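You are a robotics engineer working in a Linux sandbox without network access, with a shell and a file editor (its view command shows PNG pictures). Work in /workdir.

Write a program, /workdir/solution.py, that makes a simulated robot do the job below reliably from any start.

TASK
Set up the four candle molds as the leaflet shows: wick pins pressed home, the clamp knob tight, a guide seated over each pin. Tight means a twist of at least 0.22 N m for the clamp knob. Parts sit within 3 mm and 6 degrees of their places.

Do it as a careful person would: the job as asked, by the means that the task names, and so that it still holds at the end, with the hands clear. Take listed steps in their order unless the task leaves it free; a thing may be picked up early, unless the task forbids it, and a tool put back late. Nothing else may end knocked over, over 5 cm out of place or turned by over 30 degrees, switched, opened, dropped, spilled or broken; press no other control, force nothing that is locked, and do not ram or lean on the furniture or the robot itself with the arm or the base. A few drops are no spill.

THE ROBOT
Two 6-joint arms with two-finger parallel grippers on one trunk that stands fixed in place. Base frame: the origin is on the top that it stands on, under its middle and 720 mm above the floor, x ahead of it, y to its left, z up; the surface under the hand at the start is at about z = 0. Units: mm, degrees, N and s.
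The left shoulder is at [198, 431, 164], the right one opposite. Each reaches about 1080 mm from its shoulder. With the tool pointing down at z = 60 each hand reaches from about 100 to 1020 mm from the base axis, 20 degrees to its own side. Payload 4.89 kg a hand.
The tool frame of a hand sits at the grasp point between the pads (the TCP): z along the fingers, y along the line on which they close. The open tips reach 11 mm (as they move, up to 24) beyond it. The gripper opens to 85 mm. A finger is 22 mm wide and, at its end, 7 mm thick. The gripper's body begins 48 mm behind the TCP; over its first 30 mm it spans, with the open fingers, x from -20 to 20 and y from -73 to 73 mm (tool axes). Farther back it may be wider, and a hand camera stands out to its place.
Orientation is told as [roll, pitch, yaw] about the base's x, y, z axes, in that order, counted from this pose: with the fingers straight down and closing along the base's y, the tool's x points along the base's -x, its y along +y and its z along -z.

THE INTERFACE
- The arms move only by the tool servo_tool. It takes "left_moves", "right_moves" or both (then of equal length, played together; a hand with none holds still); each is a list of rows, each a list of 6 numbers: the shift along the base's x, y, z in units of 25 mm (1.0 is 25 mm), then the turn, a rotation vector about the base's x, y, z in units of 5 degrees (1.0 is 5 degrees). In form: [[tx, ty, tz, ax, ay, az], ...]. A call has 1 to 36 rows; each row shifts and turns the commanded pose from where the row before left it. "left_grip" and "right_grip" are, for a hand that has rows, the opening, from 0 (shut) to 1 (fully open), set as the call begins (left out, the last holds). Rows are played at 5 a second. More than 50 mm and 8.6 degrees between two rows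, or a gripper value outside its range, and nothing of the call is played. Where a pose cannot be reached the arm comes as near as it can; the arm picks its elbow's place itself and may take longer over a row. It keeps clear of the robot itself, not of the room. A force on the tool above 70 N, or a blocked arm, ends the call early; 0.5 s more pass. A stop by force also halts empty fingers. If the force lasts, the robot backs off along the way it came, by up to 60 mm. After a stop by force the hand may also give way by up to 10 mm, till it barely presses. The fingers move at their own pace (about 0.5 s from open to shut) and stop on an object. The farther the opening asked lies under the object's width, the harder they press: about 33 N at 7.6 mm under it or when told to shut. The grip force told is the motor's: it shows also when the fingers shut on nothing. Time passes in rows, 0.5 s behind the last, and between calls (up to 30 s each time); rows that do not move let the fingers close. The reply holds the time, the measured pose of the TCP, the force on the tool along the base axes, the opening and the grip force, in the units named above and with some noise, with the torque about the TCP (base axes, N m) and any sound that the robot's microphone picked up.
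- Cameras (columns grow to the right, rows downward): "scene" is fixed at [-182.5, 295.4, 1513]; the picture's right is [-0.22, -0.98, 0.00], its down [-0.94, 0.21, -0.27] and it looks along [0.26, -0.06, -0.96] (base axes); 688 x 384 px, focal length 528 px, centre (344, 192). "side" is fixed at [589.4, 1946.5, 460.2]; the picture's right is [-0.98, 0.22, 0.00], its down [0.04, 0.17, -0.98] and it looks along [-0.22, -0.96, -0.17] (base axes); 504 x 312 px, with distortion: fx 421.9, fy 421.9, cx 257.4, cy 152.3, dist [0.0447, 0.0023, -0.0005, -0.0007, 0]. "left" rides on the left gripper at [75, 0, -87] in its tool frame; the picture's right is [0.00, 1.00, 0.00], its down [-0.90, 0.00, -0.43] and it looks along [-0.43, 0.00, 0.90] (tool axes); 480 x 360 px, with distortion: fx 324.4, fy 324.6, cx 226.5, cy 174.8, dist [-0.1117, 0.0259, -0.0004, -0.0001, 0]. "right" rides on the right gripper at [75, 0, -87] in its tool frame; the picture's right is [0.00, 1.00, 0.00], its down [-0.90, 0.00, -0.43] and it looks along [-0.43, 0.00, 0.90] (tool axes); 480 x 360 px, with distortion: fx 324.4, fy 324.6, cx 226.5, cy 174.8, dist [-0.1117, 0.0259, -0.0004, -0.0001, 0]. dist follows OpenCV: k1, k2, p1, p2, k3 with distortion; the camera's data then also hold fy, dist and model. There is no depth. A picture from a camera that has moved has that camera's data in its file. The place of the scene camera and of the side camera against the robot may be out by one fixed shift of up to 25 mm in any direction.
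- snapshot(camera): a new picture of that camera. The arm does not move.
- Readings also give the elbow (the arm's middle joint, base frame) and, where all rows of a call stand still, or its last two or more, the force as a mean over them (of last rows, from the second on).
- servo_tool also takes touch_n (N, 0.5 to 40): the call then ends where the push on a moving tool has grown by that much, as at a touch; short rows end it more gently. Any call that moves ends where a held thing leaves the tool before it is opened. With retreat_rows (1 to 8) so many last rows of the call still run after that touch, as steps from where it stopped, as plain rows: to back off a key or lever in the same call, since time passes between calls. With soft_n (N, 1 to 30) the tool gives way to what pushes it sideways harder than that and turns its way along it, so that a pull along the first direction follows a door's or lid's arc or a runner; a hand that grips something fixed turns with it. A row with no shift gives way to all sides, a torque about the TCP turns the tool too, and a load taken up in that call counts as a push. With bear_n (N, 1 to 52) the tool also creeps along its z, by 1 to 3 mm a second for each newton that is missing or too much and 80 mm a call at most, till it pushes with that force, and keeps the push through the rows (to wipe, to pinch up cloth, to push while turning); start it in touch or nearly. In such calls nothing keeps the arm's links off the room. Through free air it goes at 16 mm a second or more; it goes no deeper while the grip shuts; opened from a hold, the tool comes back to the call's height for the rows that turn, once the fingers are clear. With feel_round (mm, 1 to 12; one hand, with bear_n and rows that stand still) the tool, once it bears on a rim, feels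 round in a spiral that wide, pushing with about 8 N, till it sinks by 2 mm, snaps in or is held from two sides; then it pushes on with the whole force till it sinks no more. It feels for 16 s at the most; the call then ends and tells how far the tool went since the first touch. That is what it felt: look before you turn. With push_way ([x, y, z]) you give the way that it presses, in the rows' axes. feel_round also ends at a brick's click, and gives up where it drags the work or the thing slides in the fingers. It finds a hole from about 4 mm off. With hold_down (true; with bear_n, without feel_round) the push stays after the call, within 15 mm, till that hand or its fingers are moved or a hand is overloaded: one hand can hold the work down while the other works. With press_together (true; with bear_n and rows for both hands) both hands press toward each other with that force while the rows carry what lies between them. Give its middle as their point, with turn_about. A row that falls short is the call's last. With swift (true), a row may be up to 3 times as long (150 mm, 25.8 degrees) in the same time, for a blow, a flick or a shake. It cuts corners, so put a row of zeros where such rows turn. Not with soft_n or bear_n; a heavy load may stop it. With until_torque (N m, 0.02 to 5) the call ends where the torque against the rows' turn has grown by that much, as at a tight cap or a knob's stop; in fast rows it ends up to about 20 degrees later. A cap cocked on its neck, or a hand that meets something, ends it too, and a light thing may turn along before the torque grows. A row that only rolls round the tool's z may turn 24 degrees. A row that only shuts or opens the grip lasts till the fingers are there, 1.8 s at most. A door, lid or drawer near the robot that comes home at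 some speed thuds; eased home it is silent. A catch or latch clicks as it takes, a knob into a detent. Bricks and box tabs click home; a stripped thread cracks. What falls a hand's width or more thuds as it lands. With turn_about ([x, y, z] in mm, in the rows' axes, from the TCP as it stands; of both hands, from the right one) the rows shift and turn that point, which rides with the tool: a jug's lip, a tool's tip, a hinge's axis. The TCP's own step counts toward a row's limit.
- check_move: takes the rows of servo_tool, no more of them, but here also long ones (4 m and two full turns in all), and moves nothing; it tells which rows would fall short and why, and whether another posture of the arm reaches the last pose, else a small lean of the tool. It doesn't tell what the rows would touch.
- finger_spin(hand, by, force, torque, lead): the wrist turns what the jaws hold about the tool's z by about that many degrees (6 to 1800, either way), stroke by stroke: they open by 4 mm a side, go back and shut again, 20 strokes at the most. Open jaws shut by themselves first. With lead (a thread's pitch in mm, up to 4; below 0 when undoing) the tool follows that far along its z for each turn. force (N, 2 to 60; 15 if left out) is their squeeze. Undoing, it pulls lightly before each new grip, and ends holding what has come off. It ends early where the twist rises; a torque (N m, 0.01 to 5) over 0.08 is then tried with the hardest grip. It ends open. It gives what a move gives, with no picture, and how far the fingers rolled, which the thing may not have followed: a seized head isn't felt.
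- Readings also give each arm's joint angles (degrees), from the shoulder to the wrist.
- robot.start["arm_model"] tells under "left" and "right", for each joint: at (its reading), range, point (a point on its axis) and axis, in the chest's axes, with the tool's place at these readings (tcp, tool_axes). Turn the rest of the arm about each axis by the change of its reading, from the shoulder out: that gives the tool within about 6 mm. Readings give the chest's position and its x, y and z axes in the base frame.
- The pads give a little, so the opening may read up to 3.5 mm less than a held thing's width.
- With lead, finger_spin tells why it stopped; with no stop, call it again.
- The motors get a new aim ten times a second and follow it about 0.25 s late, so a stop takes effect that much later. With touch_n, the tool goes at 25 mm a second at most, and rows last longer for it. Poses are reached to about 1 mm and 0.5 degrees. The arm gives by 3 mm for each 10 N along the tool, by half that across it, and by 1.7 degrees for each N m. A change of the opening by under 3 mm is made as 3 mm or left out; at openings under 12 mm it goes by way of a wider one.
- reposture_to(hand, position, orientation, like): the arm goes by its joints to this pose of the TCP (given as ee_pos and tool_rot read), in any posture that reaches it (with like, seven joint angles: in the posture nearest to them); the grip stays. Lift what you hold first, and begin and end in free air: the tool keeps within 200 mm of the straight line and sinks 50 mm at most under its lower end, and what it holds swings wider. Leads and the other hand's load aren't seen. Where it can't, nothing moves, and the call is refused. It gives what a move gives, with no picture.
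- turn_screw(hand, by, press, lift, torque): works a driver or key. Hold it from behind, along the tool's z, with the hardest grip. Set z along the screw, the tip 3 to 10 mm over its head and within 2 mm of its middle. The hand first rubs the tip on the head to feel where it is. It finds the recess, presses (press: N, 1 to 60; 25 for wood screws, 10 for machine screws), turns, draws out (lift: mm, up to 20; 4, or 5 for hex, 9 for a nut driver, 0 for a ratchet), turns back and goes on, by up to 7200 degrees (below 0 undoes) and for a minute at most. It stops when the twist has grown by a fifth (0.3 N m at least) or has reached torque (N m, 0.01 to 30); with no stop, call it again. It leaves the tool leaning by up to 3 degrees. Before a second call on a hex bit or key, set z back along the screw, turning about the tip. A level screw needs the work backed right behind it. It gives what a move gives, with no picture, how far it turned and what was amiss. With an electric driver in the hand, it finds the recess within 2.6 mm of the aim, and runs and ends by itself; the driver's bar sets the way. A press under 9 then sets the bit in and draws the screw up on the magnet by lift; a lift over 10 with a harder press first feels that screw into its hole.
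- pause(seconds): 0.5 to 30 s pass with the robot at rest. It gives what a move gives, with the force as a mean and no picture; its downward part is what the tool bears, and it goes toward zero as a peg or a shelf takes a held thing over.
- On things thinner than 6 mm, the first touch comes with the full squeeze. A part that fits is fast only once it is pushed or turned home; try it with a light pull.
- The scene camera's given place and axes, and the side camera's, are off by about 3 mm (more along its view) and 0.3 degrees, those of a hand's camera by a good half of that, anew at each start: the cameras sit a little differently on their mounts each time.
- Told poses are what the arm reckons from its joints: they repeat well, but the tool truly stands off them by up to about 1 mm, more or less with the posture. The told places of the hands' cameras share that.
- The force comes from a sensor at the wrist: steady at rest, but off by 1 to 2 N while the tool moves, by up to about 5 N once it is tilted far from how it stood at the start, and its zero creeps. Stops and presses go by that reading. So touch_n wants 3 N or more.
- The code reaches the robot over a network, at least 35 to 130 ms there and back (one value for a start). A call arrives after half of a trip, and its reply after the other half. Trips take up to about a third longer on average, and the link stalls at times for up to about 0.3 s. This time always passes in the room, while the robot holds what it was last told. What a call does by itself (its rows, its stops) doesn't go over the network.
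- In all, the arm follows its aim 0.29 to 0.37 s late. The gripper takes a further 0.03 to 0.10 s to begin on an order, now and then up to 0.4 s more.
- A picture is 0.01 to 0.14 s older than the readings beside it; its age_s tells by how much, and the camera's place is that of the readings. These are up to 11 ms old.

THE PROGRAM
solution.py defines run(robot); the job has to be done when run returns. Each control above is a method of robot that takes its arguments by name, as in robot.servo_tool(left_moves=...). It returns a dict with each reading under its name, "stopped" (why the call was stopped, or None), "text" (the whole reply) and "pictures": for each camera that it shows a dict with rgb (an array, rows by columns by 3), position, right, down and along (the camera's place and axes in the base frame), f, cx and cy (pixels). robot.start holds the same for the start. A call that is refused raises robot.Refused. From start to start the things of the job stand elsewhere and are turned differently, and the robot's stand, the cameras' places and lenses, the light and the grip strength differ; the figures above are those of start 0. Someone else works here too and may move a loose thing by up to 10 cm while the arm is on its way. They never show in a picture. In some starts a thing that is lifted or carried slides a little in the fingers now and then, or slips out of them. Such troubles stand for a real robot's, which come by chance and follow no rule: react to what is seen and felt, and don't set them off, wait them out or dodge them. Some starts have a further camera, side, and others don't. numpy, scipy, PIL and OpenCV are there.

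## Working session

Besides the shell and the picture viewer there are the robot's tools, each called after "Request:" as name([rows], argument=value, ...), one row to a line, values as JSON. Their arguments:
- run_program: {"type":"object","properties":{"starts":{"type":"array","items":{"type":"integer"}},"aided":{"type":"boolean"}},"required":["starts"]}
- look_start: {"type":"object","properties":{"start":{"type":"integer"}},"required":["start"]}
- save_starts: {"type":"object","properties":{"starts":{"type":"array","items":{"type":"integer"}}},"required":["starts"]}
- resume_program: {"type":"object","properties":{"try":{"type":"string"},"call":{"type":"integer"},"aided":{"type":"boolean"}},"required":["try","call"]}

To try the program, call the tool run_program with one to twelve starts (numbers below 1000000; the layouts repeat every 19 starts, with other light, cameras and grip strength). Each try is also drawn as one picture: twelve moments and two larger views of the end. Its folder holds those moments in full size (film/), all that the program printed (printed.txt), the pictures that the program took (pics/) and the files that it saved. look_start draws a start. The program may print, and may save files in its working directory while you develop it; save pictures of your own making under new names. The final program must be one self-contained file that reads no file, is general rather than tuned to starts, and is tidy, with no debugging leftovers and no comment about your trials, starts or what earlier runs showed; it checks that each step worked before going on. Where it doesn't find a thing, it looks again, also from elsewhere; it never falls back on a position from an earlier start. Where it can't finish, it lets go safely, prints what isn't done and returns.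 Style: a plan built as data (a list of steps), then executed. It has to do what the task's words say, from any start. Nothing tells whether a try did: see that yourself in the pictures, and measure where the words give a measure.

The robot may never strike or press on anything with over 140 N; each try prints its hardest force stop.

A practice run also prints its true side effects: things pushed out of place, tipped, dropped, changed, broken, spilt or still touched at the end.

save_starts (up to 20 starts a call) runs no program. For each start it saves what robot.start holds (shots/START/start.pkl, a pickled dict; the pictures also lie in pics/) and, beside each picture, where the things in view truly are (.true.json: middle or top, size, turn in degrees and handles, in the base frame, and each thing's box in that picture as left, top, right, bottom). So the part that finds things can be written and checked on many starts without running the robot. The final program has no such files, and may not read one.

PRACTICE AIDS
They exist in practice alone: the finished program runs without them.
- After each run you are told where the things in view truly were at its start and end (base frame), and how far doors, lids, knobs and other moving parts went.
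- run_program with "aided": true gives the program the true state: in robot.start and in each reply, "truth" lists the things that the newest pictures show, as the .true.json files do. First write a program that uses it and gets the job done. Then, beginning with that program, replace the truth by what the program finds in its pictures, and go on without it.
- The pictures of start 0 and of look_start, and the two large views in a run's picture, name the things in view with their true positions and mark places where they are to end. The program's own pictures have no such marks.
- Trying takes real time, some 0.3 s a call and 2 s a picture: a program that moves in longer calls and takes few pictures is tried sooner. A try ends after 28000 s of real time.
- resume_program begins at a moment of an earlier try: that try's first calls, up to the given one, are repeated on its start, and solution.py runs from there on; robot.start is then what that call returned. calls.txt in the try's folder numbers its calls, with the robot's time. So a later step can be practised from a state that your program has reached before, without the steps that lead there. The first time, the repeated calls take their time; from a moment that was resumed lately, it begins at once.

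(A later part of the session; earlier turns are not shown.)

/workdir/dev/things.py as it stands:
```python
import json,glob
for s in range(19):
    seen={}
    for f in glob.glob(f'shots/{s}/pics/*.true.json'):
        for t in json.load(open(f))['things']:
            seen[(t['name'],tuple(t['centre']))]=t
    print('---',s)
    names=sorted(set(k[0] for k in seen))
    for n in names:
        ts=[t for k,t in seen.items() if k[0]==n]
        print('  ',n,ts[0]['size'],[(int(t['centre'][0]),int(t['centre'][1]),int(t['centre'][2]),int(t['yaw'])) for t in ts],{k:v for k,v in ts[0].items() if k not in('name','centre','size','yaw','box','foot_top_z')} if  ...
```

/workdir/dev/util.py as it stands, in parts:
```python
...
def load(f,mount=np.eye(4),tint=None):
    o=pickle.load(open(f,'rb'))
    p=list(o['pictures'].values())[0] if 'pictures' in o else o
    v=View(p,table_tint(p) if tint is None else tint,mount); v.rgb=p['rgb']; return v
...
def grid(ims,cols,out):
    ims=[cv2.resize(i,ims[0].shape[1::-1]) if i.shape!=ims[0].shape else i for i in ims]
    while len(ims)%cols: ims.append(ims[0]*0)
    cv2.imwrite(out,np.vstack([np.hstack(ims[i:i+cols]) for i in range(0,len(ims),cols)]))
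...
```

```bash
cd /workdir; cat src/30_parts.py src/40_arms.py src/60_bench.py src/70_handling.py
```

```text
# ---------------------------------------------------------------------------
# The parts. Each one's frame lies in the middle of its underside.
# ---------------------------------------------------------------------------

POCKETS = [(42.0, 42.0), (-42.0, 42.0), (-42.0, -42.0), (42.0, -42.0)]
RACK_SLOTS = (-60.0, -20.0, 20.0, 60.0)
PIN_LENGTH, STUD_TOP = 115.0, 124.0


def lobe(index):
    angle = np.radians(np.linspace(-14, 14, 7))
    radius = 17.15 + 1.45 * np.cos(6 * angle)
    line = np.r_[np.c_[radius * np.cos(angle), radius * np.sin(angle)], [(0.0, 0.0)]]
    return apply(turn(z=60 * index), np.r_[np.c_[line, np.full(8, 13.0)], np.c_[line, np.full(8, 26.0)]])


BASE = Shape([Solid(brick((-85, 85), (-85, 85), (0, 18)), "dark"), Solid(drum(4.5, 18, STUD_TOP))])
OPEN_POCKETS = [Shape([], [Rim(27.6, (x, y, 18), "dark")]) for x, y in POCKETS]
SEAL = Shape([Solid(drum(27, 0, 14), "red"), Solid(drum(21.3, 14, 23, 19.8), "red")])
TUBE = Shape([Solid(drum(24, 0, 74.9)), Solid(drum(27, 60, 65), "either")], [Rim(21.8, (0, 0, 75), "dark")])
PLATE = Shape([Solid(brick((-75, 75), (-75, 75), (0, 5)), "dark"), Solid(drum(13, 5, 23))],
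              [rim for x, y in POCKETS for rim in bore(25, x, y, 0.01, 5, "light")])
KNOB = Shape([Solid(lobe(index), "green") for index in range(6)] + [Solid(drum(15.9, 13, 26), "green")])
GUIDE = Shape([Solid(brick((-28, 28), (-6, 6), (7.5, 19)), "yellow"), Solid(drum(8, 7.5, 19), "yellow")],
              [Rim(2.3, (0, 0, 19.1), "dark")])
RACK = Shape([Solid(brick((-80, 80), (-25, 25), (0, 5)), "wood"), Solid(brick((-80, 80), (-15, 15), (5, 35)), "wood")])
PIN = Shape([Solid(drum(2, 0, PIN_LENGTH), "either")])


def finger_bodies(opening):
    """Convex bodies in the tool frame that cover the fingers as the hand's camera sees them."""
    tip, inner, knuckle = tip_depth(opening), opening / 2, 44 + 0.18 * opening
    pad = brick((-11, 11.5), (inner, inner + 8), (tip - 38, tip))
    heel = np.r_[brick((-11, 12), (inner + 4, inner + 11), (tip - 9,)),
                 brick((-14, 14.5), (inner, inner + 15), (tip - 38,))]
    links = np.r_[brick((-18, 19), (inner - 1, inner + 20), (tip - 38,)),
                  brick((-18, 19), (min(inner, 12) - 1, knuckle + 14), (-75,))]
    return [body * (1, side, 1) for body in (pad, heel, links) for side in (-1, 1)]


@dataclass(frozen=True)
class Hold:
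    """A way to take a part: the pads close on its axis at a height, and the tips reach a depth beyond."""
    width: float
    squeeze: float          # the opening asked for
    height: float
    depth: float
    yaws: tuple             # of the tool, against the part
    leans: tuple = (0,)

    @property
    def opening(self):
        return min(FULL_OPENING, self.width + 24)

    def grasp(self, yaw, lean):
        """The tool's pose in the part's frame."""
        return tool_at(0, 0, self.height, yaw, lean) @ shift(z=self.depth - tip_depth(self.width))


@dataclass(frozen=True, eq=False)
class Kind:
    name: str
    shape: Shape
    boxes: tuple            # the room it takes: (xs, ys, zs, radius) each
    period: float = 0.0     # the turn about z after which it looks the same; 0 if it is round
    holds: tuple = ()       # the first is the one that it is fitted with

    @property
    def height(self):
        return max(zs[1] for _, _, zs, _ in self.boxes)

    def blocks(self, pose):
        return [block(pose, *box) for box in self.boxes]

    def spheres(self, pose):
        """Small spheres that fill it, at this pose."""
        points = []
        for xs, ys, zs, radius in self.boxes:
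            spans = np.array([xs, ys, zs], float) + np.outer((radius, radius, 0), (-1, 1))
            grid = brick(*(np.linspace(low, high, 2 + int((high - low) / 20)) for low, high in spans))
            if radius:
                grid[:, :2] *= np.minimum(1, radius / np.maximum(length(grid[:, :2]), 1e-6))[:, None]
            points.append(grid)
        points = apply(pose, np.vstack(points))
        return np.c_[points, np.zeros(len(points))]


def round_box(radius, low, high):
    return (0, 0), (0, 0), (low, high), radius


def square_box(x, y, low, high):
    return (-x, x), (-y, y), (low, high), 0


ANY_YAW, BOSS_FLATS, HALF_TURNS = tuple(range(0, 360, 15)), tuple(np.arange(0, 360, 22.5)), (0, 180)
LEANS = (15, 30, 45, 60, 72)

base = Kind("mold base", BASE, (square_box(85, 85, 0, 18), round_box(4.5, 18, STUD_TOP)), 90)
rack = Kind("pin rack", RACK, (square_box(80, 25, 0, 5), square_box(80, 15, 5, 35)), 180)
seal = Kind("rubber seal", SEAL, (round_box(27, 0, 14), round_box(21.3, 14, 23)), 0,
            (Hold(53, 48.5, 14, 6, ANY_YAW), Hold(53, 47, 14, 5, ANY_YAW, LEANS)))
pin = Kind("wick pin", PIN, (round_box(2, 0, PIN_LENGTH),), 0,
           (Hold(4, 0, 69, 24.4, ANY_YAW),))
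tube = Kind("mold tube", TUBE, (round_box(24, 0, 75), round_box(27, 60, 65)), 0,
            (Hold(54, 42, 62.5, 12, ANY_YAW), Hold(54, 42, 62.5, 14, ANY_YAW, LEANS)))
plate = Kind("clamp plate", PLATE, (square_box(75, 75, 0, 5), round_box(13, 5, 23)), 90,
             (Hold(24, 0, 15, 7.5, BOSS_FLATS), Hold(24, 0, 21, 5, BOSS_FLATS, LEANS[:3])))
knob = Kind("clamp knob", KNOB, (round_box(18.6, 13, 26), round_box(11, 0, 13)), 60,
            (Hold(34, 20, 20, 10, tuple(range(0, 360, 60))), Hold(34, 20, 20, 8, tuple(range(0, 360, 60)), LEANS)))
guide = Kind("pin guide", GUIDE, (square_box(28, 8, 0, 19),), 180,
             (Hold(56, 46, 13, 7, (90, 270)), Hold(56, 46, 16, 6, (90, 270), LEANS), Hold(16, 5, 13, 7, HALF_TURNS)))


@dataclass(eq=False)
class Thing:
    kind: Kind
    pose: np.ndarray
    state: str = "loose"    # loose, held or fitted
# ---------------------------------------------------------------------------
# Moving one arm, and finding ways for it that keep clear of everything.
# ---------------------------------------------------------------------------

MAST = [post(np.eye(4), 48, 0, 60), block(np.eye(4), (-90, 65), (-25, 25), (70, 108)),
        block(shift(z=100) @ turn(y=-15), (-36, 36), (-36, 36), (0, 1000))]
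CRUISE_FLOOR = 150.0        # nothing of a travelling hand or its load hangs lower
SELF_GAP = 41.0             # the arm keeps this far from its own column and upper arm


class Trouble(Exception):
    """A step did not go as it should."""


class Arm:
    def __init__(self, robot, name):
        self.robot, self.name = robot, name
        first_axis = robot.start["arm_model"][name]["point"][0]
        self.kinematics = Kinematics(np.add(first_axis, robot.start["chest position"]))
        self.note(robot.start)
        self.aim = self.pose
        self.tint = table_tint(robot.start["pictures"][name])
        self.mount = np.eye(4)      # the correction of its camera's told place
        self.held = None            # the thing in its fingers
        self.grip = np.eye(4)       # that thing's pose in the tool frame

    def note(self, reply):
        def reading(key):
            return np.array(reply[f"{self.name}_{key}"], float)
        self.pose = shift(*reading("ee_pos"))
        self.pose[:3, :3] = Rotation.from_euler("xyz", reading("tool_rot"), degrees=True).as_matrix()
        self.pose = self.pose @ TOOL_DOWN
        self.opening = float(reading("grip_width"))
        self.force = reading("mean force" if f"{self.name}_mean force" in reply else "ft_force")
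        self.moment = reading("moment")
        self.reply = reply

    def play(self, poses, opening=None, **options):
        """Sends the hand through the poses; returns why it was stopped, or None."""
        poses = list(poses)
        if opening is not None:
            options[f"{self.name}_grip"] = float(np.clip(opening / FULL_OPENING, 0.0, 1.0))
        for first in range(0, len(poses), 36):
            stretch = [self.aim] + poses[first:first + 36]
            rows = [np.r_[(place_of(end) - place_of(start)) / 25, rotation_between(start, end) / 5].round(5).tolist()
                    for start, end in zip(stretch, stretch[1:])]
            self.note(self.robot.servo_tool(**{f"{self.name}_moves": rows}, **options))
            self.aim = stretch[-1]
            if self.reply["stopped"]:
                self.aim = self.pose
                return self.reply["stopped"]
        return None

    def settle(self, pose):
        """Takes out what the hand stands off a pose that it has been sent to, in free air."""
        for _ in range(3):
            off = place_of(pose) - place_of(self.pose)
            if length(off[:2]) < 0.6 and abs(off[2]) < 0.8 and length(rotation_between(self.pose, pose)) < 0.45:
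                break
            self.aim = self.pose
            self.play([*along(straight(self.pose, pose), 10, 4)[1:], pose])
        self.aim = pose

    def rest(self, rows=2, opening=None):
        self.play([self.aim] * rows, opening)

    def follow(self, legs, opening=None):
        """Runs along legs through free air, easing to a halt after each."""
        step, swing = (30.0, 6.0) if self.held else (42.0, 7.5)
        poses = []
        for leg in legs:
            stretch = along(leg, step, swing, eased=True)
            poses += [*stretch[1:], stretch[-1]]
        stopped = self.play(poses + poses[-1:], opening)
        if stopped:
            raise Trouble(f"the {self.name} arm was stopped: {stopped}")

    def spheres(self, poses, opening, load=None):
        """Groups of spheres on the arm at tool poses; None if it can't take them all."""
        poses = np.reshape(poses, (-1, 4, 4))
        postures = self.kinematics.postures(poses)
        groups = self.kinematics.links(postures)
        if groups is None or (np.abs(np.diff(postures[:, 5])) > 180).any():
            return None
        groups["hand"] = carried(poses, hand_spheres(opening))
        groups["load"] = carried(poses, np.zeros((0, 4)) if load is None else load)
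        return groups

    def body(self, pose):
        """All the spheres of the arm and its load at one pose."""
        postures = self.kinematics.postures(pose)
        parts = [*(self.kinematics.links(postures, checked=False)).values(),
                 carried(pose[None], hand_spheres(self.opening))]
        return np.concatenate(parts + ([carried(pose[None], self.load())] if self.held else []), 1)

    def load(self):
        return self.held.kind.spheres(self.grip) if self.held else None


class Space:
    """What one arm has to keep clear of, with its fingers at an opening and a load in them."""

    def __init__(self, arm, blocks, other, opening, load):
        self.arm, self.blocks, self.other, self.opening, self.load = arm, blocks, other, opening, load

    def room(self, poses, near=False):
        """The room to spare at these poses. Near its work, the hand may come close and the load may touch."""
        groups = self.arm.spheres(poses, self.opening, self.load)
        if groups is None:
            return -np.inf
        hand, load = groups["hand"], groups["load"]
        front = np.concatenate([hand, groups["wrist"]], 1)
        limbs = np.concatenate([groups["upper arm"], groups["forearm"], groups["wrist"]], 1)
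        trunk = np.concatenate([groups["column"], groups["upper arm"]], 1)
        tests = [lambda: 10 * (hand[..., 2] - hand[..., 3]).min(),
                 lambda: gap_to_blocks(hand, self.blocks) - (2 if near else 14),
                 lambda: gap_to_blocks(limbs, self.blocks) - 8,
                 lambda: gap_to_blocks(np.concatenate([hand, limbs], 1), MAST) - 6,
                 lambda: gap_between(front, trunk).min() - SELF_GAP,
                 lambda: gap_between(groups["forearm"], groups["column"]).min() - SELF_GAP]
        if load.size:
            tests += [lambda: gap_between(load, trunk).min() - 8,
                      lambda: gap_to_blocks(load, MAST + ([] if near else self.blocks)) - (0 if near else 16)]
        if self.other is not None:
            tests.append(lambda: gap_between(np.concatenate([hand, load, limbs], 1), self.other).min() - SELF_GAP)
        least = np.inf
        for test in tests:
            least = min(least, test())
            if least < 0:
                break
        return least

    def passable(self, leg, near=False):
        return self.room(along(leg, 10.0 if near else 16.0, 5.0), near) >= 0

    def swing(self, start, end):
        """The leg on which the arm's posture changes evenly."""
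        first, last = self.arm.kinematics.postures(np.array([start, end]))
        return lambda shares: self.arm.kinematics.poses(first + np.outer(shares, last - first))

    def exits(self, pose):
        """Ways from a pose up to cruising height, each as its corner poses."""
        lowest = min((group[..., 2] - group[..., 3]).min() for group in
                     (carried(pose[None], spheres) for spheres in (hand_spheres(self.opening), self.load)
                      if spheres is not None))
        outward = (place_of(pose) - self.arm.kinematics.shoulder) * (1, 1, 0)
        back = -pose[:3, 2] / max(-pose[2, 2], 0.3)
        for extra in (0, 130, 250):
            rise = CRUISE_FLOOR + extra - lowest
            if rise < 3:
                yield [pose]
                continue
            yield [pose, shift(z=rise) @ pose]
            for clear in (60, 100):
                if clear < rise:
                    middle = shift(*clear * back) @ pose
                    yield [pose, middle, shift(*outward * 90 / length(outward) + (rise - clear) * UP) @ middle]

    def open_exits(self, pose, most=3):
        ways = (way for way in self.exits(pose)
                if self.room(way[-1], near=len(way) == 1) >= 0
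                and all(self.passable(straight(a, b), near=True) for a, b in zip(way, way[1:])))
        return list(itertools.islice(ways, most))

    def way(self, start, end):
        """Legs from one pose to another; None if no clear ones are found."""
        if apart(start, end) < 40 and length(rotation_between(start, end)) < 20:
            if self.passable(straight(start, end), near=True):
                return [straight(start, end)]
        kinematics = self.arm.kinematics
        exits = self.open_exits(start) or [next(self.exits(start))]
        pairs = sorted(itertools.product(exits, self.open_exits(end)),
                       key=lambda pair: pair[0][-1][2, 3] + pair[1][-1][2, 3])
        for detour in (None, (560, 420), (430, 520), (650, 520)):
            for out, back in pairs:
                stations = [out[-1], back[-1]]
                if detour:
                    ends = kinematics.postures(np.array(stations))
                    ends[:, 1:5] = *detour, 0, 0
                    stations[1:1] = kinematics.poses(ends)
                swings = [self.swing(a, b) for a, b in zip(stations, stations[1:])]
                if all(self.passable(leg) for leg in swings):
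                    return ([straight(a, b) for a, b in zip(out, out[1:])] + swings
                            + [straight(a, b) for a, b in zip(back[::-1], back[-2::-1])])
        return None
# ---------------------------------------------------------------------------
# The bench: what is known of it, and the two arms' travel over it.
# ---------------------------------------------------------------------------

# Postures (heading, reach, height) in which an arm waits while the other works.
PARKING = [(-110, 400, 460), (-70, 380, 460), (-150, 400, 460), (-40, 400, 460), (-20, 380, 480), (-5, 380, 480),
           (-10, 600, 480), (-10, 330, 600), (15, 600, 500)]


class Bench:
    def __init__(self, robot):
        self.robot = robot
        self.arms = [Arm(robot, "left"), Arm(robot, "right")]
        self.things = []
        self.fixtures = []      # blocks for the leaflet and the room

    def other(self, arm):
        return self.arms[arm is self.arms[0]]

    def of(self, kind, state=None):
        return [thing for thing in self.things if thing.kind is kind and state in (None, thing.state)]

    def blocks(self, ignore=()):
        return self.fixtures + [item for thing in self.things if thing.state != "held" and thing not in ignore
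                                for item in thing.kind.blocks(thing.pose)]

    def space(self, arm, ignore=(), opening=None, load=None, other_at=None):
        other = self.other(arm)
        return Space(arm, self.blocks(ignore), other.body(other.pose if other_at is None else other_at),
                     arm.opening if opening is None else opening, arm.load() if load is None else load)

    def parkings(self, arm):
        """The poses in which this arm can wait clear of the room."""
        space = Space(arm, self.blocks(), None, arm.opening, arm.load())
        poses = arm.kinematics.poses(np.array([(*posture, 0, 0, posture[0] / 3) for posture in PARKING], float))
        return [pose for pose in poses if space.room(pose) >= 0]

    def yields(self, arm, poses, opening, load=None):
        """Whether the other arm can wait somewhere while this one takes these poses."""
        other = self.other(arm)
        return any(Space(arm, [], other.body(parked), opening, load).room(poses, near=True) >= 0
                   for parked in [other.pose] + self.parkings(other))

    def go(self, arm, pose, opening=None, then=()):
        """Brings the hand to a pose; the other arm first makes way for that and for the poses to follow."""
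        other = self.other(arm)
        for attempt in range(2):
            for parked in [other.pose] + self.parkings(other):
                space = self.space(arm, opening=opening, other_at=parked)
                if Space(arm, [], space.other, space.opening, space.load).room([pose, *then], near=True) < 0:
                    continue
                legs = space.way(arm.aim, pose)
                aside = [] if parked is other.pose else legs and self.space(other).way(other.aim, parked)
                if legs and aside is not None:
                    if aside:
                        other.follow(aside)
                    arm.follow(legs, opening)
                    arm.settle(pose)
                    return
            if attempt == 0:
                self.park(arm)
        raise Trouble(f"the {arm.name} arm finds no clear way")

    def park(self, arm):
        space = self.space(arm)
        legs = next(filter(None, (space.way(arm.aim, pose) for pose in self.parkings(arm))), None)
        if legs:
            arm.follow(legs)

    def look(self, arm):
        """A picture from the hand's camera, without its own fingers."""
        view = View(self.robot.snapshot(camera=arm.name)["pictures"][arm.name], arm.tint, arm.mount)
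        return view.without(view.silhouette([apply(arm.pose, body) for body in finger_bodies(arm.opening)], 4))
# ---------------------------------------------------------------------------
# Choosing how to take a part and where to put it.
# ---------------------------------------------------------------------------

@dataclass
class Choice:
    arm: Arm
    thing: Thing
    hold: Hold
    grasp: np.ndarray       # the tool's pose in the part's frame

    @property
    def pose(self):
        return self.thing.pose @ self.grasp

    @property
    def hover(self):
        """The pose to look from, with the tips well clear of the part."""
        return self.pose @ shift(z=-(self.thing.kind.height - self.hold.height + self.hold.depth + 28))


def twist_cost(arm, pose):
    """Grows as the wrist has to turn far, or near to its stops."""
    now, then = arm.kinematics.postures(np.array([arm.pose, pose]))[:, 5]
    return abs(then - now) / 30 + max(0.0, abs(then) - 140) / 3


def grasps(bench, arm, thing, holds):
    """The clear ways for this arm to take a part, the best first."""
    blocks = bench.blocks([thing])
    for hold in holds:
        for lean in hold.leans:
            ranked = []
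            for yaw in hold.yaws:
                choice = Choice(arm, thing, hold, hold.grasp(yaw, lean))
                poses = along(straight(choice.pose, choice.hover), 15, 5)
                room = Space(arm, blocks, None, hold.opening, None).room(poses, near=True)
                if room >= 0 and Space(arm, blocks, None, hold.width, None).room(choice.pose, near=True) >= 0:
                    ranked.append((twist_cost(arm, choice.pose) - min(room, 12), choice, poses))
            for _, choice, poses in sorted(ranked, key=lambda entry: entry[0]):
                laden = Space(arm, blocks, None, hold.width, thing.kind.spheres(inverse(choice.grasp)))
                if (Space(arm, blocks, None, hold.opening, None).open_exits(choice.hover, 1)
                        and laden.open_exits(shift(z=20) @ choice.pose, 1) and bench.yields(arm, poses, hold.opening)):
                    yield choice


def placings(bench, arm, thing, grip, seat, opening, facing=None):
    """The clear tool poses that put a part so held on a seat; the camera's best side is facing."""
    space = Space(arm, bench.blocks([thing]), None, opening, thing.kind.spheres(grip))
    ranked = []
    for angle in range(0, 360, int(thing.kind.period) or 15):
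        if not thing.kind.period and facing is not None:
            angle += facing - yaw_of(seat @ inverse(grip))
        pose = seat @ turn(z=angle) @ inverse(grip)
        if np.isfinite(arm.kinematics.postures(pose)).all():
            cost = twist_cost(arm, pose) + (0 if facing is None else abs(wrap(yaw_of(pose) - facing)) / 8)
            ranked.append((cost, pose))
    for _, pose in sorted(ranked, key=lambda entry: entry[0]):
        poses = np.array([shift(z=rise) @ pose for rise in (2, 20, 40)])
        if (space.room(poses, near=True) >= 0 and space.open_exits(poses[-1], 1)
                and bench.yields(arm, poses, opening, space.load)):
            yield pose


def free_spots(bench, thing):
    """Upright poses on the table with room for a hand all round the part, the nearest first."""
    blocks = bench.blocks([thing]) + MAST
    radius = length(thing.kind.spheres(np.eye(4))[:, :2]).max()
    spots = [shift(x, y) for x in range(160, 530, 30) for y in range(-450, 460, 30)]
    spots = [spot for spot in spots
             if min(apart(spot, shift(*arm.kinematics.shoulder)) for arm in bench.arms) > 290
             and gap_to_blocks(beads(place_of(spot), place_of(spot) + 100 * UP, radius, 5), blocks) > 32]
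    return sorted(spots, key=lambda spot: apart(spot, thing.pose))
```

```bash
cd /workdir; cat dev/util.py dev/x0.py dev/x1.py dev/e8.py dev/mont.py
```

```text
import sys; sys.path.insert(0,'/workdir/dev')
from lib import *
import pickle,glob,json,time
def load(f,mount=np.eye(4),tint=None):
    o=pickle.load(open(f,'rb'))
    p=list(o['pictures'].values())[0] if 'pictures' in o else o
    v=View(p,table_tint(p) if tint is None else tint,mount); v.rgb=p['rgb']; return v
def overlay(v,items,sc=2,crop=None,gain=1.0):
    im=cv2.resize(np.clip(v.rgb[:,:,::-1]*gain,0,255).astype(np.uint8),None,fx=sc,fy=sc,interpolation=cv2.INTER_CUBIC)
    for shape,pose,col in items:
        for pts,_,ch in shape.edges(pose,v):
            px=v.pixels(apply(pose,pts))
            for p in px[v.shows(px)]:
                cv2.circle(im,tuple(np.round(((p+0.5)*sc-0.5)*8).astype(int)),6,col,-1,cv2.LINE_AA,3)
    if crop is not None:
        c=(v.pixels(np.array(crop[0],float))*sc).astype(int); h=crop[1]*sc
        pad=cv2.copyMakeBorder(im,2000,2000,2000,2000,cv2.BORDER_CONSTANT)
        im=pad[2000+c[1]-h:2000+c[1]+h,2000+c[0]-h:2000+c[0]+h].copy()
    return im
def grid(ims,cols,out):
    ims=[cv2.resize(i,ims[0].shape[1::-1]) if i.shape!=ims[0].shape else i for i in ims]
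    while len(ims)%cols: ims.append(ims[0]*0)
    cv2.imwrite(out,np.vstack([np.hstack(ims[i:i+cols]) for i in range(0,len(ims),cols)]))
def desc(p):
    r=Rotation.from_matrix(p[:3,:3]).as_euler('xyz',degrees=True)
    return '(%.2f %.2f %.2f | %.2f %.2f %.2f)'%(*p[:3,3],*r)
def loadx(f):
    o=pickle.load(open(f,'rb')); p=list(o['pictures'].values())[0]
    v=View(p,o['tint'],o['mount']); v.rgb=p['rgb']; v.tool=o['tool']; v.grip=o['grip']; v.opening=o['opening']
    v.blind=v.silhouette([apply(v.tool,b) for b in finger_bodies(o['opening'])],4); return v
import pickle, time
np.set_printoptions(suppress=True,precision=2)
KINDS={k.name:k for k in (base,rack,seal,pin,tube,plate,knob,guide)}
HEIGHT={'mold base':124,'pin rack':35,'rubber seal':23,'wick pin':115,'mold tube':75,'clamp plate':23,'clamp knob':26,'pin guide':19}
def desc(p):
    r=Rotation.from_matrix(p[:3,:3]).as_euler('xyz',degrees=True)
    return '(%.2f %.2f %.2f | %.2f %.2f %.2f)'%(*p[:3,3],*r)
def tdesc(p): return desc(p@TOOL_DOWN)
class X:
    def __init__(s,robot,things=()):
        s.robot=robot; s.L=Arm(robot,'left'); s.R=Arm(robot,'right'); s.things=list(things); s.n=0
        s.fixed=[block(np.eye(4),(640,900),(-2000,2000),(0,135)),block(np.eye(4),(790,900),(-2000,2000),(0,1500)),block(shift(557,0,0)@turn(y=36),(0,30),(-450,450),(0,330))]
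    def blocks(s,ignore=()):
        return s.fixed+[b for t in s.things if t.state!='held' and t not in ignore for b in t.kind.blocks(t.pose)]
    def space(s,a,ignore=(),opening=None):
        return Space(a,s.blocks(ignore),s.R if a is s.L else s.L,opening,a.load())
    def go(s,a,pose,ignore=(),opening=None):
        t=time.time(); w=s.space(a,ignore,opening).way(a.aim,pose)
        if w is None: raise Trouble('no way to '+tdesc(pose))
        t1=time.time(); a.follow(w,opening); a.settle(pose); s.say(a,'go %.2f %.2f'%(t1-t,time.time()-t1),pose)
    def say(s,a,what,goal=None):
        print(what,a.name,tdesc(a.pose),'' if goal is None else 'err '+str(np.round(place_of(a.pose)-place_of(goal),1)),'w',a.opening,'F',a.force,'M',a.moment,'t',a.reply['clock'],(a.reply['stopped'] or '')[:40])
    def text(s,a):
        t=' | '.join(l for l in a.reply['text'].split('\n') if not l.startswith(('left_','right_','chest','clock','left joints allow','right joints allow')))
        if t.strip(): print('   |',t)
    def look(s,a,name=None):
        p=s.robot.snapshot(camera=a.name)['pictures'][a.name]
        v=View(p,a.tint,a.mount); v.blind=v.silhouette([apply(a.pose,b) for b in finger_bodies(a.opening)],5)
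        if name:
            cv2.imwrite(name+'.png',p['rgb'][:,:,::-1]); pickle.dump(dict(pictures={a.name:p},tool=a.pose,opening=a.opening,mount=a.mount,tint=a.tint,grip=a.grip),open(name+'.pkl','wb'))
        return v
    def move(s,a,pose,step=10,what='move',**kw):
        st=a.play(along(straight(a.aim,pose),step,4)[1:],**kw); s.say(a,what,pose)
        if st or kw: s.text(a)
        return st
def T(kind,x,y,z=0,yaw=0): return Thing(kind,shift(x,y,z)@turn(z=yaw))
def layout8():
    ts=[T(base,362.3,-0.3,0,178.7),T(plate,265,-448.6,0,23.5),T(rack,159.06,-184.23,0,-72.67),T(knob,449.9,-215.6,0,3.5)]
    ts+=[T(tube,*p) for p in [(274,140),(398,179),(314,273),(362,442)]]+[T(seal,*p) for p in [(106,160),(180,41),(179,282),(201,435)]]
    ts+=[T(guide,x,y,0,w) for x,y,w in [(330,-295,137),(312,-167,-117),(201,-46,168),(381,-214,142)]]
    ts+=[Thing(pin,ts[2].pose@shift(x,0,5)) for x in RACK_SLOTS]
    return ts
def setup8(robot):
    x=X(robot,layout8())
    x.L.mount=shift(-0.33,-0.46,-1.0)@turn(-.03,.03,-.05); x.R.mount=shift(-1.28,2.62,-3.11)@turn(.08,.03,.05)
    return x
class Resumed:
    def __init__(s,robot,n):
        s._r=robot; st=pickle.load(open(f'/workdir/shots/{n}/start.pkl','rb')); pics=st['pictures']; st.update(robot.start); st['pictures']=pics; s.start=st; s.Refused=robot.Refused
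    def __getattr__(s,k): return getattr(s._r,k)
def pocket(B,i,z=12): return B.pose@shift(*POCKETS[i],z)
def inward(B,p): return np.degrees(np.arctan2(B.pose[1,3]-p[1,3],B.pose[0,3]-p[0,3]))
def bring(a,target,yaw):
    g=tool_at(0,0,0,yaw); return shift(*(place_of(target)-place_of(g@a.grip)))@g
def squashed(shape,grip,k):
    m=inverse(grip)@np.diag([1,k,1,1.])@grip
    return shape.moved(m)
def of(x,kind): return [t for t in x.things if t.kind is kind]
def pick(x,a,t,z,yaws,width,close,shape=None,name='',hover=55):
    shape=shape or t.kind.shape; op=min(85,width+24)
    sp=x.space(a,[t],op)
    c=[tool_at(*place_of(t.pose)[:2],z,y) for y in yaws]
    c=[g for g in c if sp.room(np.array([g,shift(z=hover)@g]),True)>=0 and abs(a.kinematics.postures(g)[0,5])<160]
    g=min(c,key=lambda g:abs(a.kinematics.postures(g)[0,5]-a.kinematics.postures(a.pose)[0,5]))
    rel=inverse(t.pose)@g
    x.go(a,shift(z=hover)@g,[t],op)
    if t.kind is not pin:
        v=x.look(a,name+'_hover'); f=fit_shape(shape,t.pose,[v],(10,10,0,0,0,8 if t.kind.period else 0),(12,8,4,2,2)); print('  fit',desc(f.pose),f.match,f.seen); t.pose=f.pose
    x.move(a,t.pose@rel,8); a.rest(1)
    a.rest(3,close); a.held=t; t.state='held'; a.grip=inverse(a.pose)@t.pose; x.say(a,'closed'); print('  grip',desc(a.grip),a.reply[a.name+'_finger_force'])
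    x.move(a,shift(z=45)@a.aim,6); a.rest(1)
    v=x.look(a,name+'_lift')
    if t.kind is seal: shape=squashed(shape,a.grip,min(1,(a.opening+1.5)/54))
    if t.kind is not pin:
        f=fit_shape(shape,a.pose@a.grip,[v],(2,2,0,0,0,2 if t.kind.period else 0),(4,2,2)); print('  in hand',desc(inverse(a.pose)@f.pose),f.match,f.seen); a.grip=inverse(a.pose)@f.pose
def probe(x,a,step,n,limit):
    start=a.aim
    for i in range(n):
        a.play([shift(z=-step)@a.aim]*3); x.text(a); print('   at',np.round(place_of(a.pose@a.grip),1),a.force,a.moment,a.opening)
        if a.force[2]>limit: break
def unload(x,a):
    a.play([shift(z=max(0,a.pose[2,3]-a.aim[2,3]))@a.aim]*2)
def release(x,a,opening,target,up=50):
    t=a.held; a.rest(3,opening); a.held=None; t.state='fitted'; t.pose=target; x.move(a,shift(z=up)@a.aim,10); a.rest(1)
def press(x,a,goal,n):
    a.play(along(straight(a.aim,goal),1.5,4)[1:],touch_n=n); print('  pressed to',np.round(place_of(a.pose@a.grip),1),a.force,(a.reply['stopped'] or '')[:30])
class X(Bench):
    def __init__(s,robot,things):
        Bench.__init__(s,robot); s.things=things; s.L,s.R=s.arms
        s.fixtures=[block(np.eye(4),(640,900),(-2000,2000),(0,135)),block(np.eye(4),(790,900),(-2000,2000),(0,1500)),block(shift(557,0,0)@turn(y=36),(0,30),(-450,450),(0,330)),block(np.eye(4),(-900,900),(-2000,-750),(0,1500))]
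    say=X.say; text=X.text; move=X.move; look=X.look
def pick(x,c,name):
    a,t,h=c.arm,c.thing,c.hold; shape=t.kind.shape
    x.go(a,c.hover,h.opening,[c.pose]); x.say(a,'hover '+name)
    if t.kind is not pin:
        v=x.look(a,name+'_hover'); f=fit_shape(shape,t.pose,[v],(10,10,0,0,0,8 if t.kind.period else 0),(12,8,4,2,2)); print('  fit',desc(f.pose),round(f.match,2),round(f.seen,2)); t.pose=f.pose
    a.follow([straight(a.aim,c.pose)]); a.settle(c.pose)
    if t.kind is not pin:
        v=x.look(a,name+'_at'); f=fit_shape(shape,t.pose,[v],(3,3,0,0,0,3 if t.kind.period else 0),(4,2,2)); print('  fit',desc(f.pose),round(f.match,2),round(f.seen,2)); t.pose=f.pose
    a.rest(3,h.squeeze); a.held=t; t.state='held'; a.grip=inverse(a.pose)@t.pose;  print('  grip',desc(a.grip),a.opening,a.reply[a.name+'_finger_force'])
    a.follow([straight(a.aim,shift(z=45 if t.kind is pin else 20)@a.aim)])
    v=x.look(a,name+'_lift')
    if t.kind is seal: shape=squashed(shape,a.grip,min(1,(a.opening+1.5)/54))
    if t.kind is not pin:
        f=fit_shape(shape,a.pose@a.grip,[v],(2,2,0,0,0,2 if t.kind.period else 0),(4,2,2)); print('  in hand',desc(inverse(a.pose)@f.pose),round(f.match,2),round(f.seen,2),a.force); a.grip=inverse(a.pose)@f.pose
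def fetch(x,t,seat,facing,name):
    while True:
        arms=sorted(x.arms,key=lambda a:apart(shift(*a.kinematics.shoulder),t.pose))
        for a in arms:
            c=next(grasps(x,a,t,t.kind.holds[:1]),None)
            if c and next(placings(x,a,t,inverse(c.grasp),seat,c.hold.width+12,facing),None) is not None:
                pick(x,c,name); return a,next(placings(x,a,t,a.grip,seat,c.hold.width+12,facing))
        c=next(c for a in arms for c in grasps(x,a,t,t.kind.holds)); a=c.arm
        goal=next(p for s in free_spots(x,t) for p in placings(x,a,t,inverse(c.grasp),s,c.hold.opening))
        spot=goal@inverse(c.grasp)
        pick(x,c,name+'r'); goal=spot@inverse(a.grip); x.go(a,shift(z=12)@goal); press(x,a,shift(z=-4)@goal,4)
        a.rest(3,c.hold.opening); a.held=None; t.state='loose'; t.pose=spot; a.follow([straight(a.aim,a.aim@shift(z=-50))])
def assembled(x,n):
    B=x.things[0]
    for k,z in((seal,12),(pin,17),(tube,26)):
        for i,t in enumerate(of(x,k)): t.pose=pocket(B,i,z); t.state='fitted'
    if n>0: t=of(x,plate)[0]; t.pose=B.pose@shift(z=91); t.state='fitted'
    if n>1: t=of(x,knob)[0]; t.pose=B.pose@shift(z=114); t.state='fitted'
    return B
def seeing(x,y,z,yaw,lean):
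    t=tool_at(0,0,0,yaw,lean); return shift(*(np.array([x,y,z])-apply(t,(75.4,0,-87.5))))@t
VIEWS=[(400,400,520,0,25),(300,170,480,0,42),(290,470,480,90,0),(420,150,420,-45,45),(330,620,420,35,45),(230,60,450,90,10)]
def run(robot):
    b=Bench(robot); out=[]
    R=b.arms[1]; body=R.body(R.pose)[0]; wall=min(-590,(body[:,1]-body[:,3]).min()-20); print('wall',wall)
    b.fixtures=[block(np.eye(4),(640,900),(-2000,2000),(0,135)),block(np.eye(4),(790,900),(-2000,2000),(0,1500)),block(shift(557,0,0)@turn(y=36),(0,30),(-900,900),(0,330)),block(np.eye(4),(-900,900),(-2000,wall),(0,1500))]
    for a,s in zip(b.arms,(1,-1)):
        b.park(b.other(a))
        for i,(x,y,z,yaw,lean) in enumerate(VIEWS):
            try: b.go(a,seeing(x,s*y,z,s*yaw,lean),85)
            except Trouble as e: print(a.name,i,e); continue
            r=robot.snapshot(camera=a.name); p=r['pictures'][a.name]; o=b.other(a)
            out.append(dict(i=i,name=a.name,picture=p,tint=a.tint,tool=a.pose,own=a.body(a.pose)[0],other=o.body(o.pose)[0],truth=r.get('truth')))
    print(a.reply['clock'])
    pickle.dump(out,open('survey.pkl','wb'))
import sys,cv2,numpy as np
# usage: mont.py out cols scale flip files...
out,cols,sc,flip=sys.argv[1],int(sys.argv[2]),float(sys.argv[3]),int(sys.argv[4])
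ims=[]
for f in sys.argv[5:]:
    im=cv2.imread(f)
    if im is None: continue
    if flip: im=im[::-1,::-1]
    im=cv2.resize(im,None,fx=sc,fy=sc,interpolation=cv2.INTER_CUBIC if sc>1 else cv2.INTER_AREA)
    if ims and im.shape!=ims[0].shape: im=cv2.resize(im,ims[0].shape[1::-1])
    cv2.putText(im,f.split('/')[-1][:-4],(4,14),0,0.5,(255,0,255),1)
    ims.append(im)
while len(ims)%cols: ims.append(ims[0]*0)
cv2.imwrite(out,np.vstack([np.hstack(ims[i:i+cols]) for i in range(0,len(ims),cols)]))
```

```bash
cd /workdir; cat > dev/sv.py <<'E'
import sys; sys.path.insert(0,'/workdir/dev')
from util import *
n=sys.argv[1]
d=pickle.load(open(glob.glob(f'/workdir/runs/02*_start{n}/survey.pkl')[0],'rb'))
ims=[]
for o in d:
    im=np.ascontiguousarray(o['picture']['rgb'][:,:,::-1]); cv2.putText(im,f"{o['name']}{o['i']}",(4,14),0,0.5,(255,0,255),1); ims.append(im)
grid(ims,4,'/workdir/dev/a.png')
E
python3 dev/sv.py 0; ls shots shots/0 shots/0/pics; python3 dev/things.py | cut -c1-400 | head -40
```

```text
shots:
0
1
10
11
12
13
14
15
16
17
18
2
3
4
5
6
7
8
9

shots/0:
pics
start.pkl

shots/0/pics:
000_left.json
000_left.png
000_left.true.json
000_right.json
000_right.png
000_right.true.json
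000_scene.json
000_scene.png
000_scene.true.json
000_side.json
000_side.png
000_side.true.json
--- 0
   clamp plate [150.0, 150.0, 23.0] [(101, -197, 12, 9)] {'tilt': 0}
   mold base [170.0, 170.0, 124.0] [(285, 202, 62, -94)] {'tilt': 0}
   mold tube [54.0, 54.0, 75.0] [(414, 521, 38, -76), (445, 294, 38, 20), (319, 424, 38, 88), (164, 510, 38, 118)] {'tilt': 0}
   pin guide [56.0, 16.0, 19.0] [(131, -51, 10, -67), (121, 187, 10, 112), (477, -160, 10, 85), (455, 146, 10, 56)] {'tilt': 0}
   rubber seal [54.0, 54.0, 23.0] [(171, 609, 12, 1), (89, 270, 12, -82), (198, 406, 12, -24), (306, 672, 12, -4)] {'tilt': 0}
   wick pin [4.0, 4.0, 115.0] [(285, 8, 63, -90), (285, -32, 63, -90)] {'tilt': 1}
--- 1
   clamp knob [38.0, 34.0, 26.0] [(186, -38, 13, 124)] {'tilt': 0}
   clamp plate [150.0, 150.0, 23.0] [(263, -395, 12, -65)] {'tilt': 0}
   leaflet [420.0, 193.0, 265.0] [(654, -2, 133, -90)] {'tilt': 0}
   mold base [170.0, 170.0, 124.0] [(393, -41, 62, -71)] {'tilt': 0}
   mold tube [54.0, 54.0, 75.0] [(178, 41, 38, 72), (72, 133, 38, -57), (296, 251, 38, 123), (273, 505, 38, -100)] {'tilt': 0}
   pin guide [56.0, 16.0, 19.0] [(474, -252, 10, 150), (495, -320, 10, 84), (350, -225, 10, 28), (90, -100, 10, 38)] {'tilt': 0}
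   rubber seal [54.0, 54.0, 23.0] [(497, 318, 12, -162), (316, 163, 12, -102), (217, 348, 12, 15)] {'tilt': 0}
--- 2
   clamp plate [150.0, 150.0, 23.0] [(417, -336, 12, -174)] 
   mold base [170.0, 170.0, 124.0] [(309, 125, 62, 90)] 
   mold tube [54.0, 54.0, 75.0] [(196, 316, 38, -34), (231, 451, 38, 82), (326, 526, 38, 175), (291, 258, 38, -87)] 
   pin guide [56.0, 16.0, 19.0] [(143, -32, 10, 156), (427, -178, 10, 10), (179, 135, 10, -65), (182, -193, 10, -143)] 
   rubber seal [54.0, 54.0, 23.0] [(435, 478, 12, 169), (391, 294, 12, -28), (80, 184, 12, -12), (198, 542, 12, 149)] 
   wick pin [4.0, 4.0, 115.0] [(261, -63, 63, -69), (275, -100, 63, -69)] 
--- 3
   clamp plate [150.0, 150.0, 23.0] [(254, -344, 12, 1)] 
   mold base [170.0, 170.0, 124.0] [(275, 107, 62, -87)] 
   mold tube [54.0, 54.0, 75.0] [(416, 261, 38, -87), (316, 485, 38, -101), (262, 377, 38, 17), (256, 260, 38, 2)] 
   pin guide [56.0, 16.0, 19.0] [(147, -36, 10, -120), (526, -287, 10, 5), (405, -41, 10, -157), (426, 153, 10, -142)] 
   rubber seal [54.0, 54.0, 23.0] [(451, 367, 12, 92), (62, 192, 12, 93), (5, 290, 12, 124), (530, 429, 12, -67)] 
   wick pin [4.0, 4.0, 115.0] [(308, -72, 63, -99), (301, -111, 63, -99)] 
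--- 4
   clamp plate [150.0, 150.0, 23.0] [(216, -254, 12, -85)] 
   mold base [170.0, 170.0, 124.0] [(275, 200, 62, -90)] 
   mold tube [54.0, 54.0, 75.0] [(132, 228, 38, -64), (314, 371, 38, 85), (412, 279, 38, -68), (411, 384, 38, -153)] 
   pin guide [56.0, 16.0, 19.0] [(328, 3, 10, -164), (80, 135, 10, 79), (328, -98, 10, -27), (536, -25, 10, 127)] 
   rubber seal [54.0, 54.0, 23.0] [(180, 477, 12, 155), (207, 370, 12, 58), (387, 650, 12, -150), (307, 520, 12, -159)] 
   wick pin [4.0, 4.0, 115.0] [(228, 64, 63, -100), (222, 24, 63, -100)] 
--- 5
   clamp plate [150.0, 150.0, 23.0] [(98, -216, 12, -178)] 
   mold base [170.0, 170.0, 124.0] [(275, 200, 62, -90)] 
   mold tube [54.0, 54.0, 75.0] [(121, 306, 38, -112), (445, 486, 38, -28), (410, 638, 38, 16), (303, 438, 38, -121)] 
```

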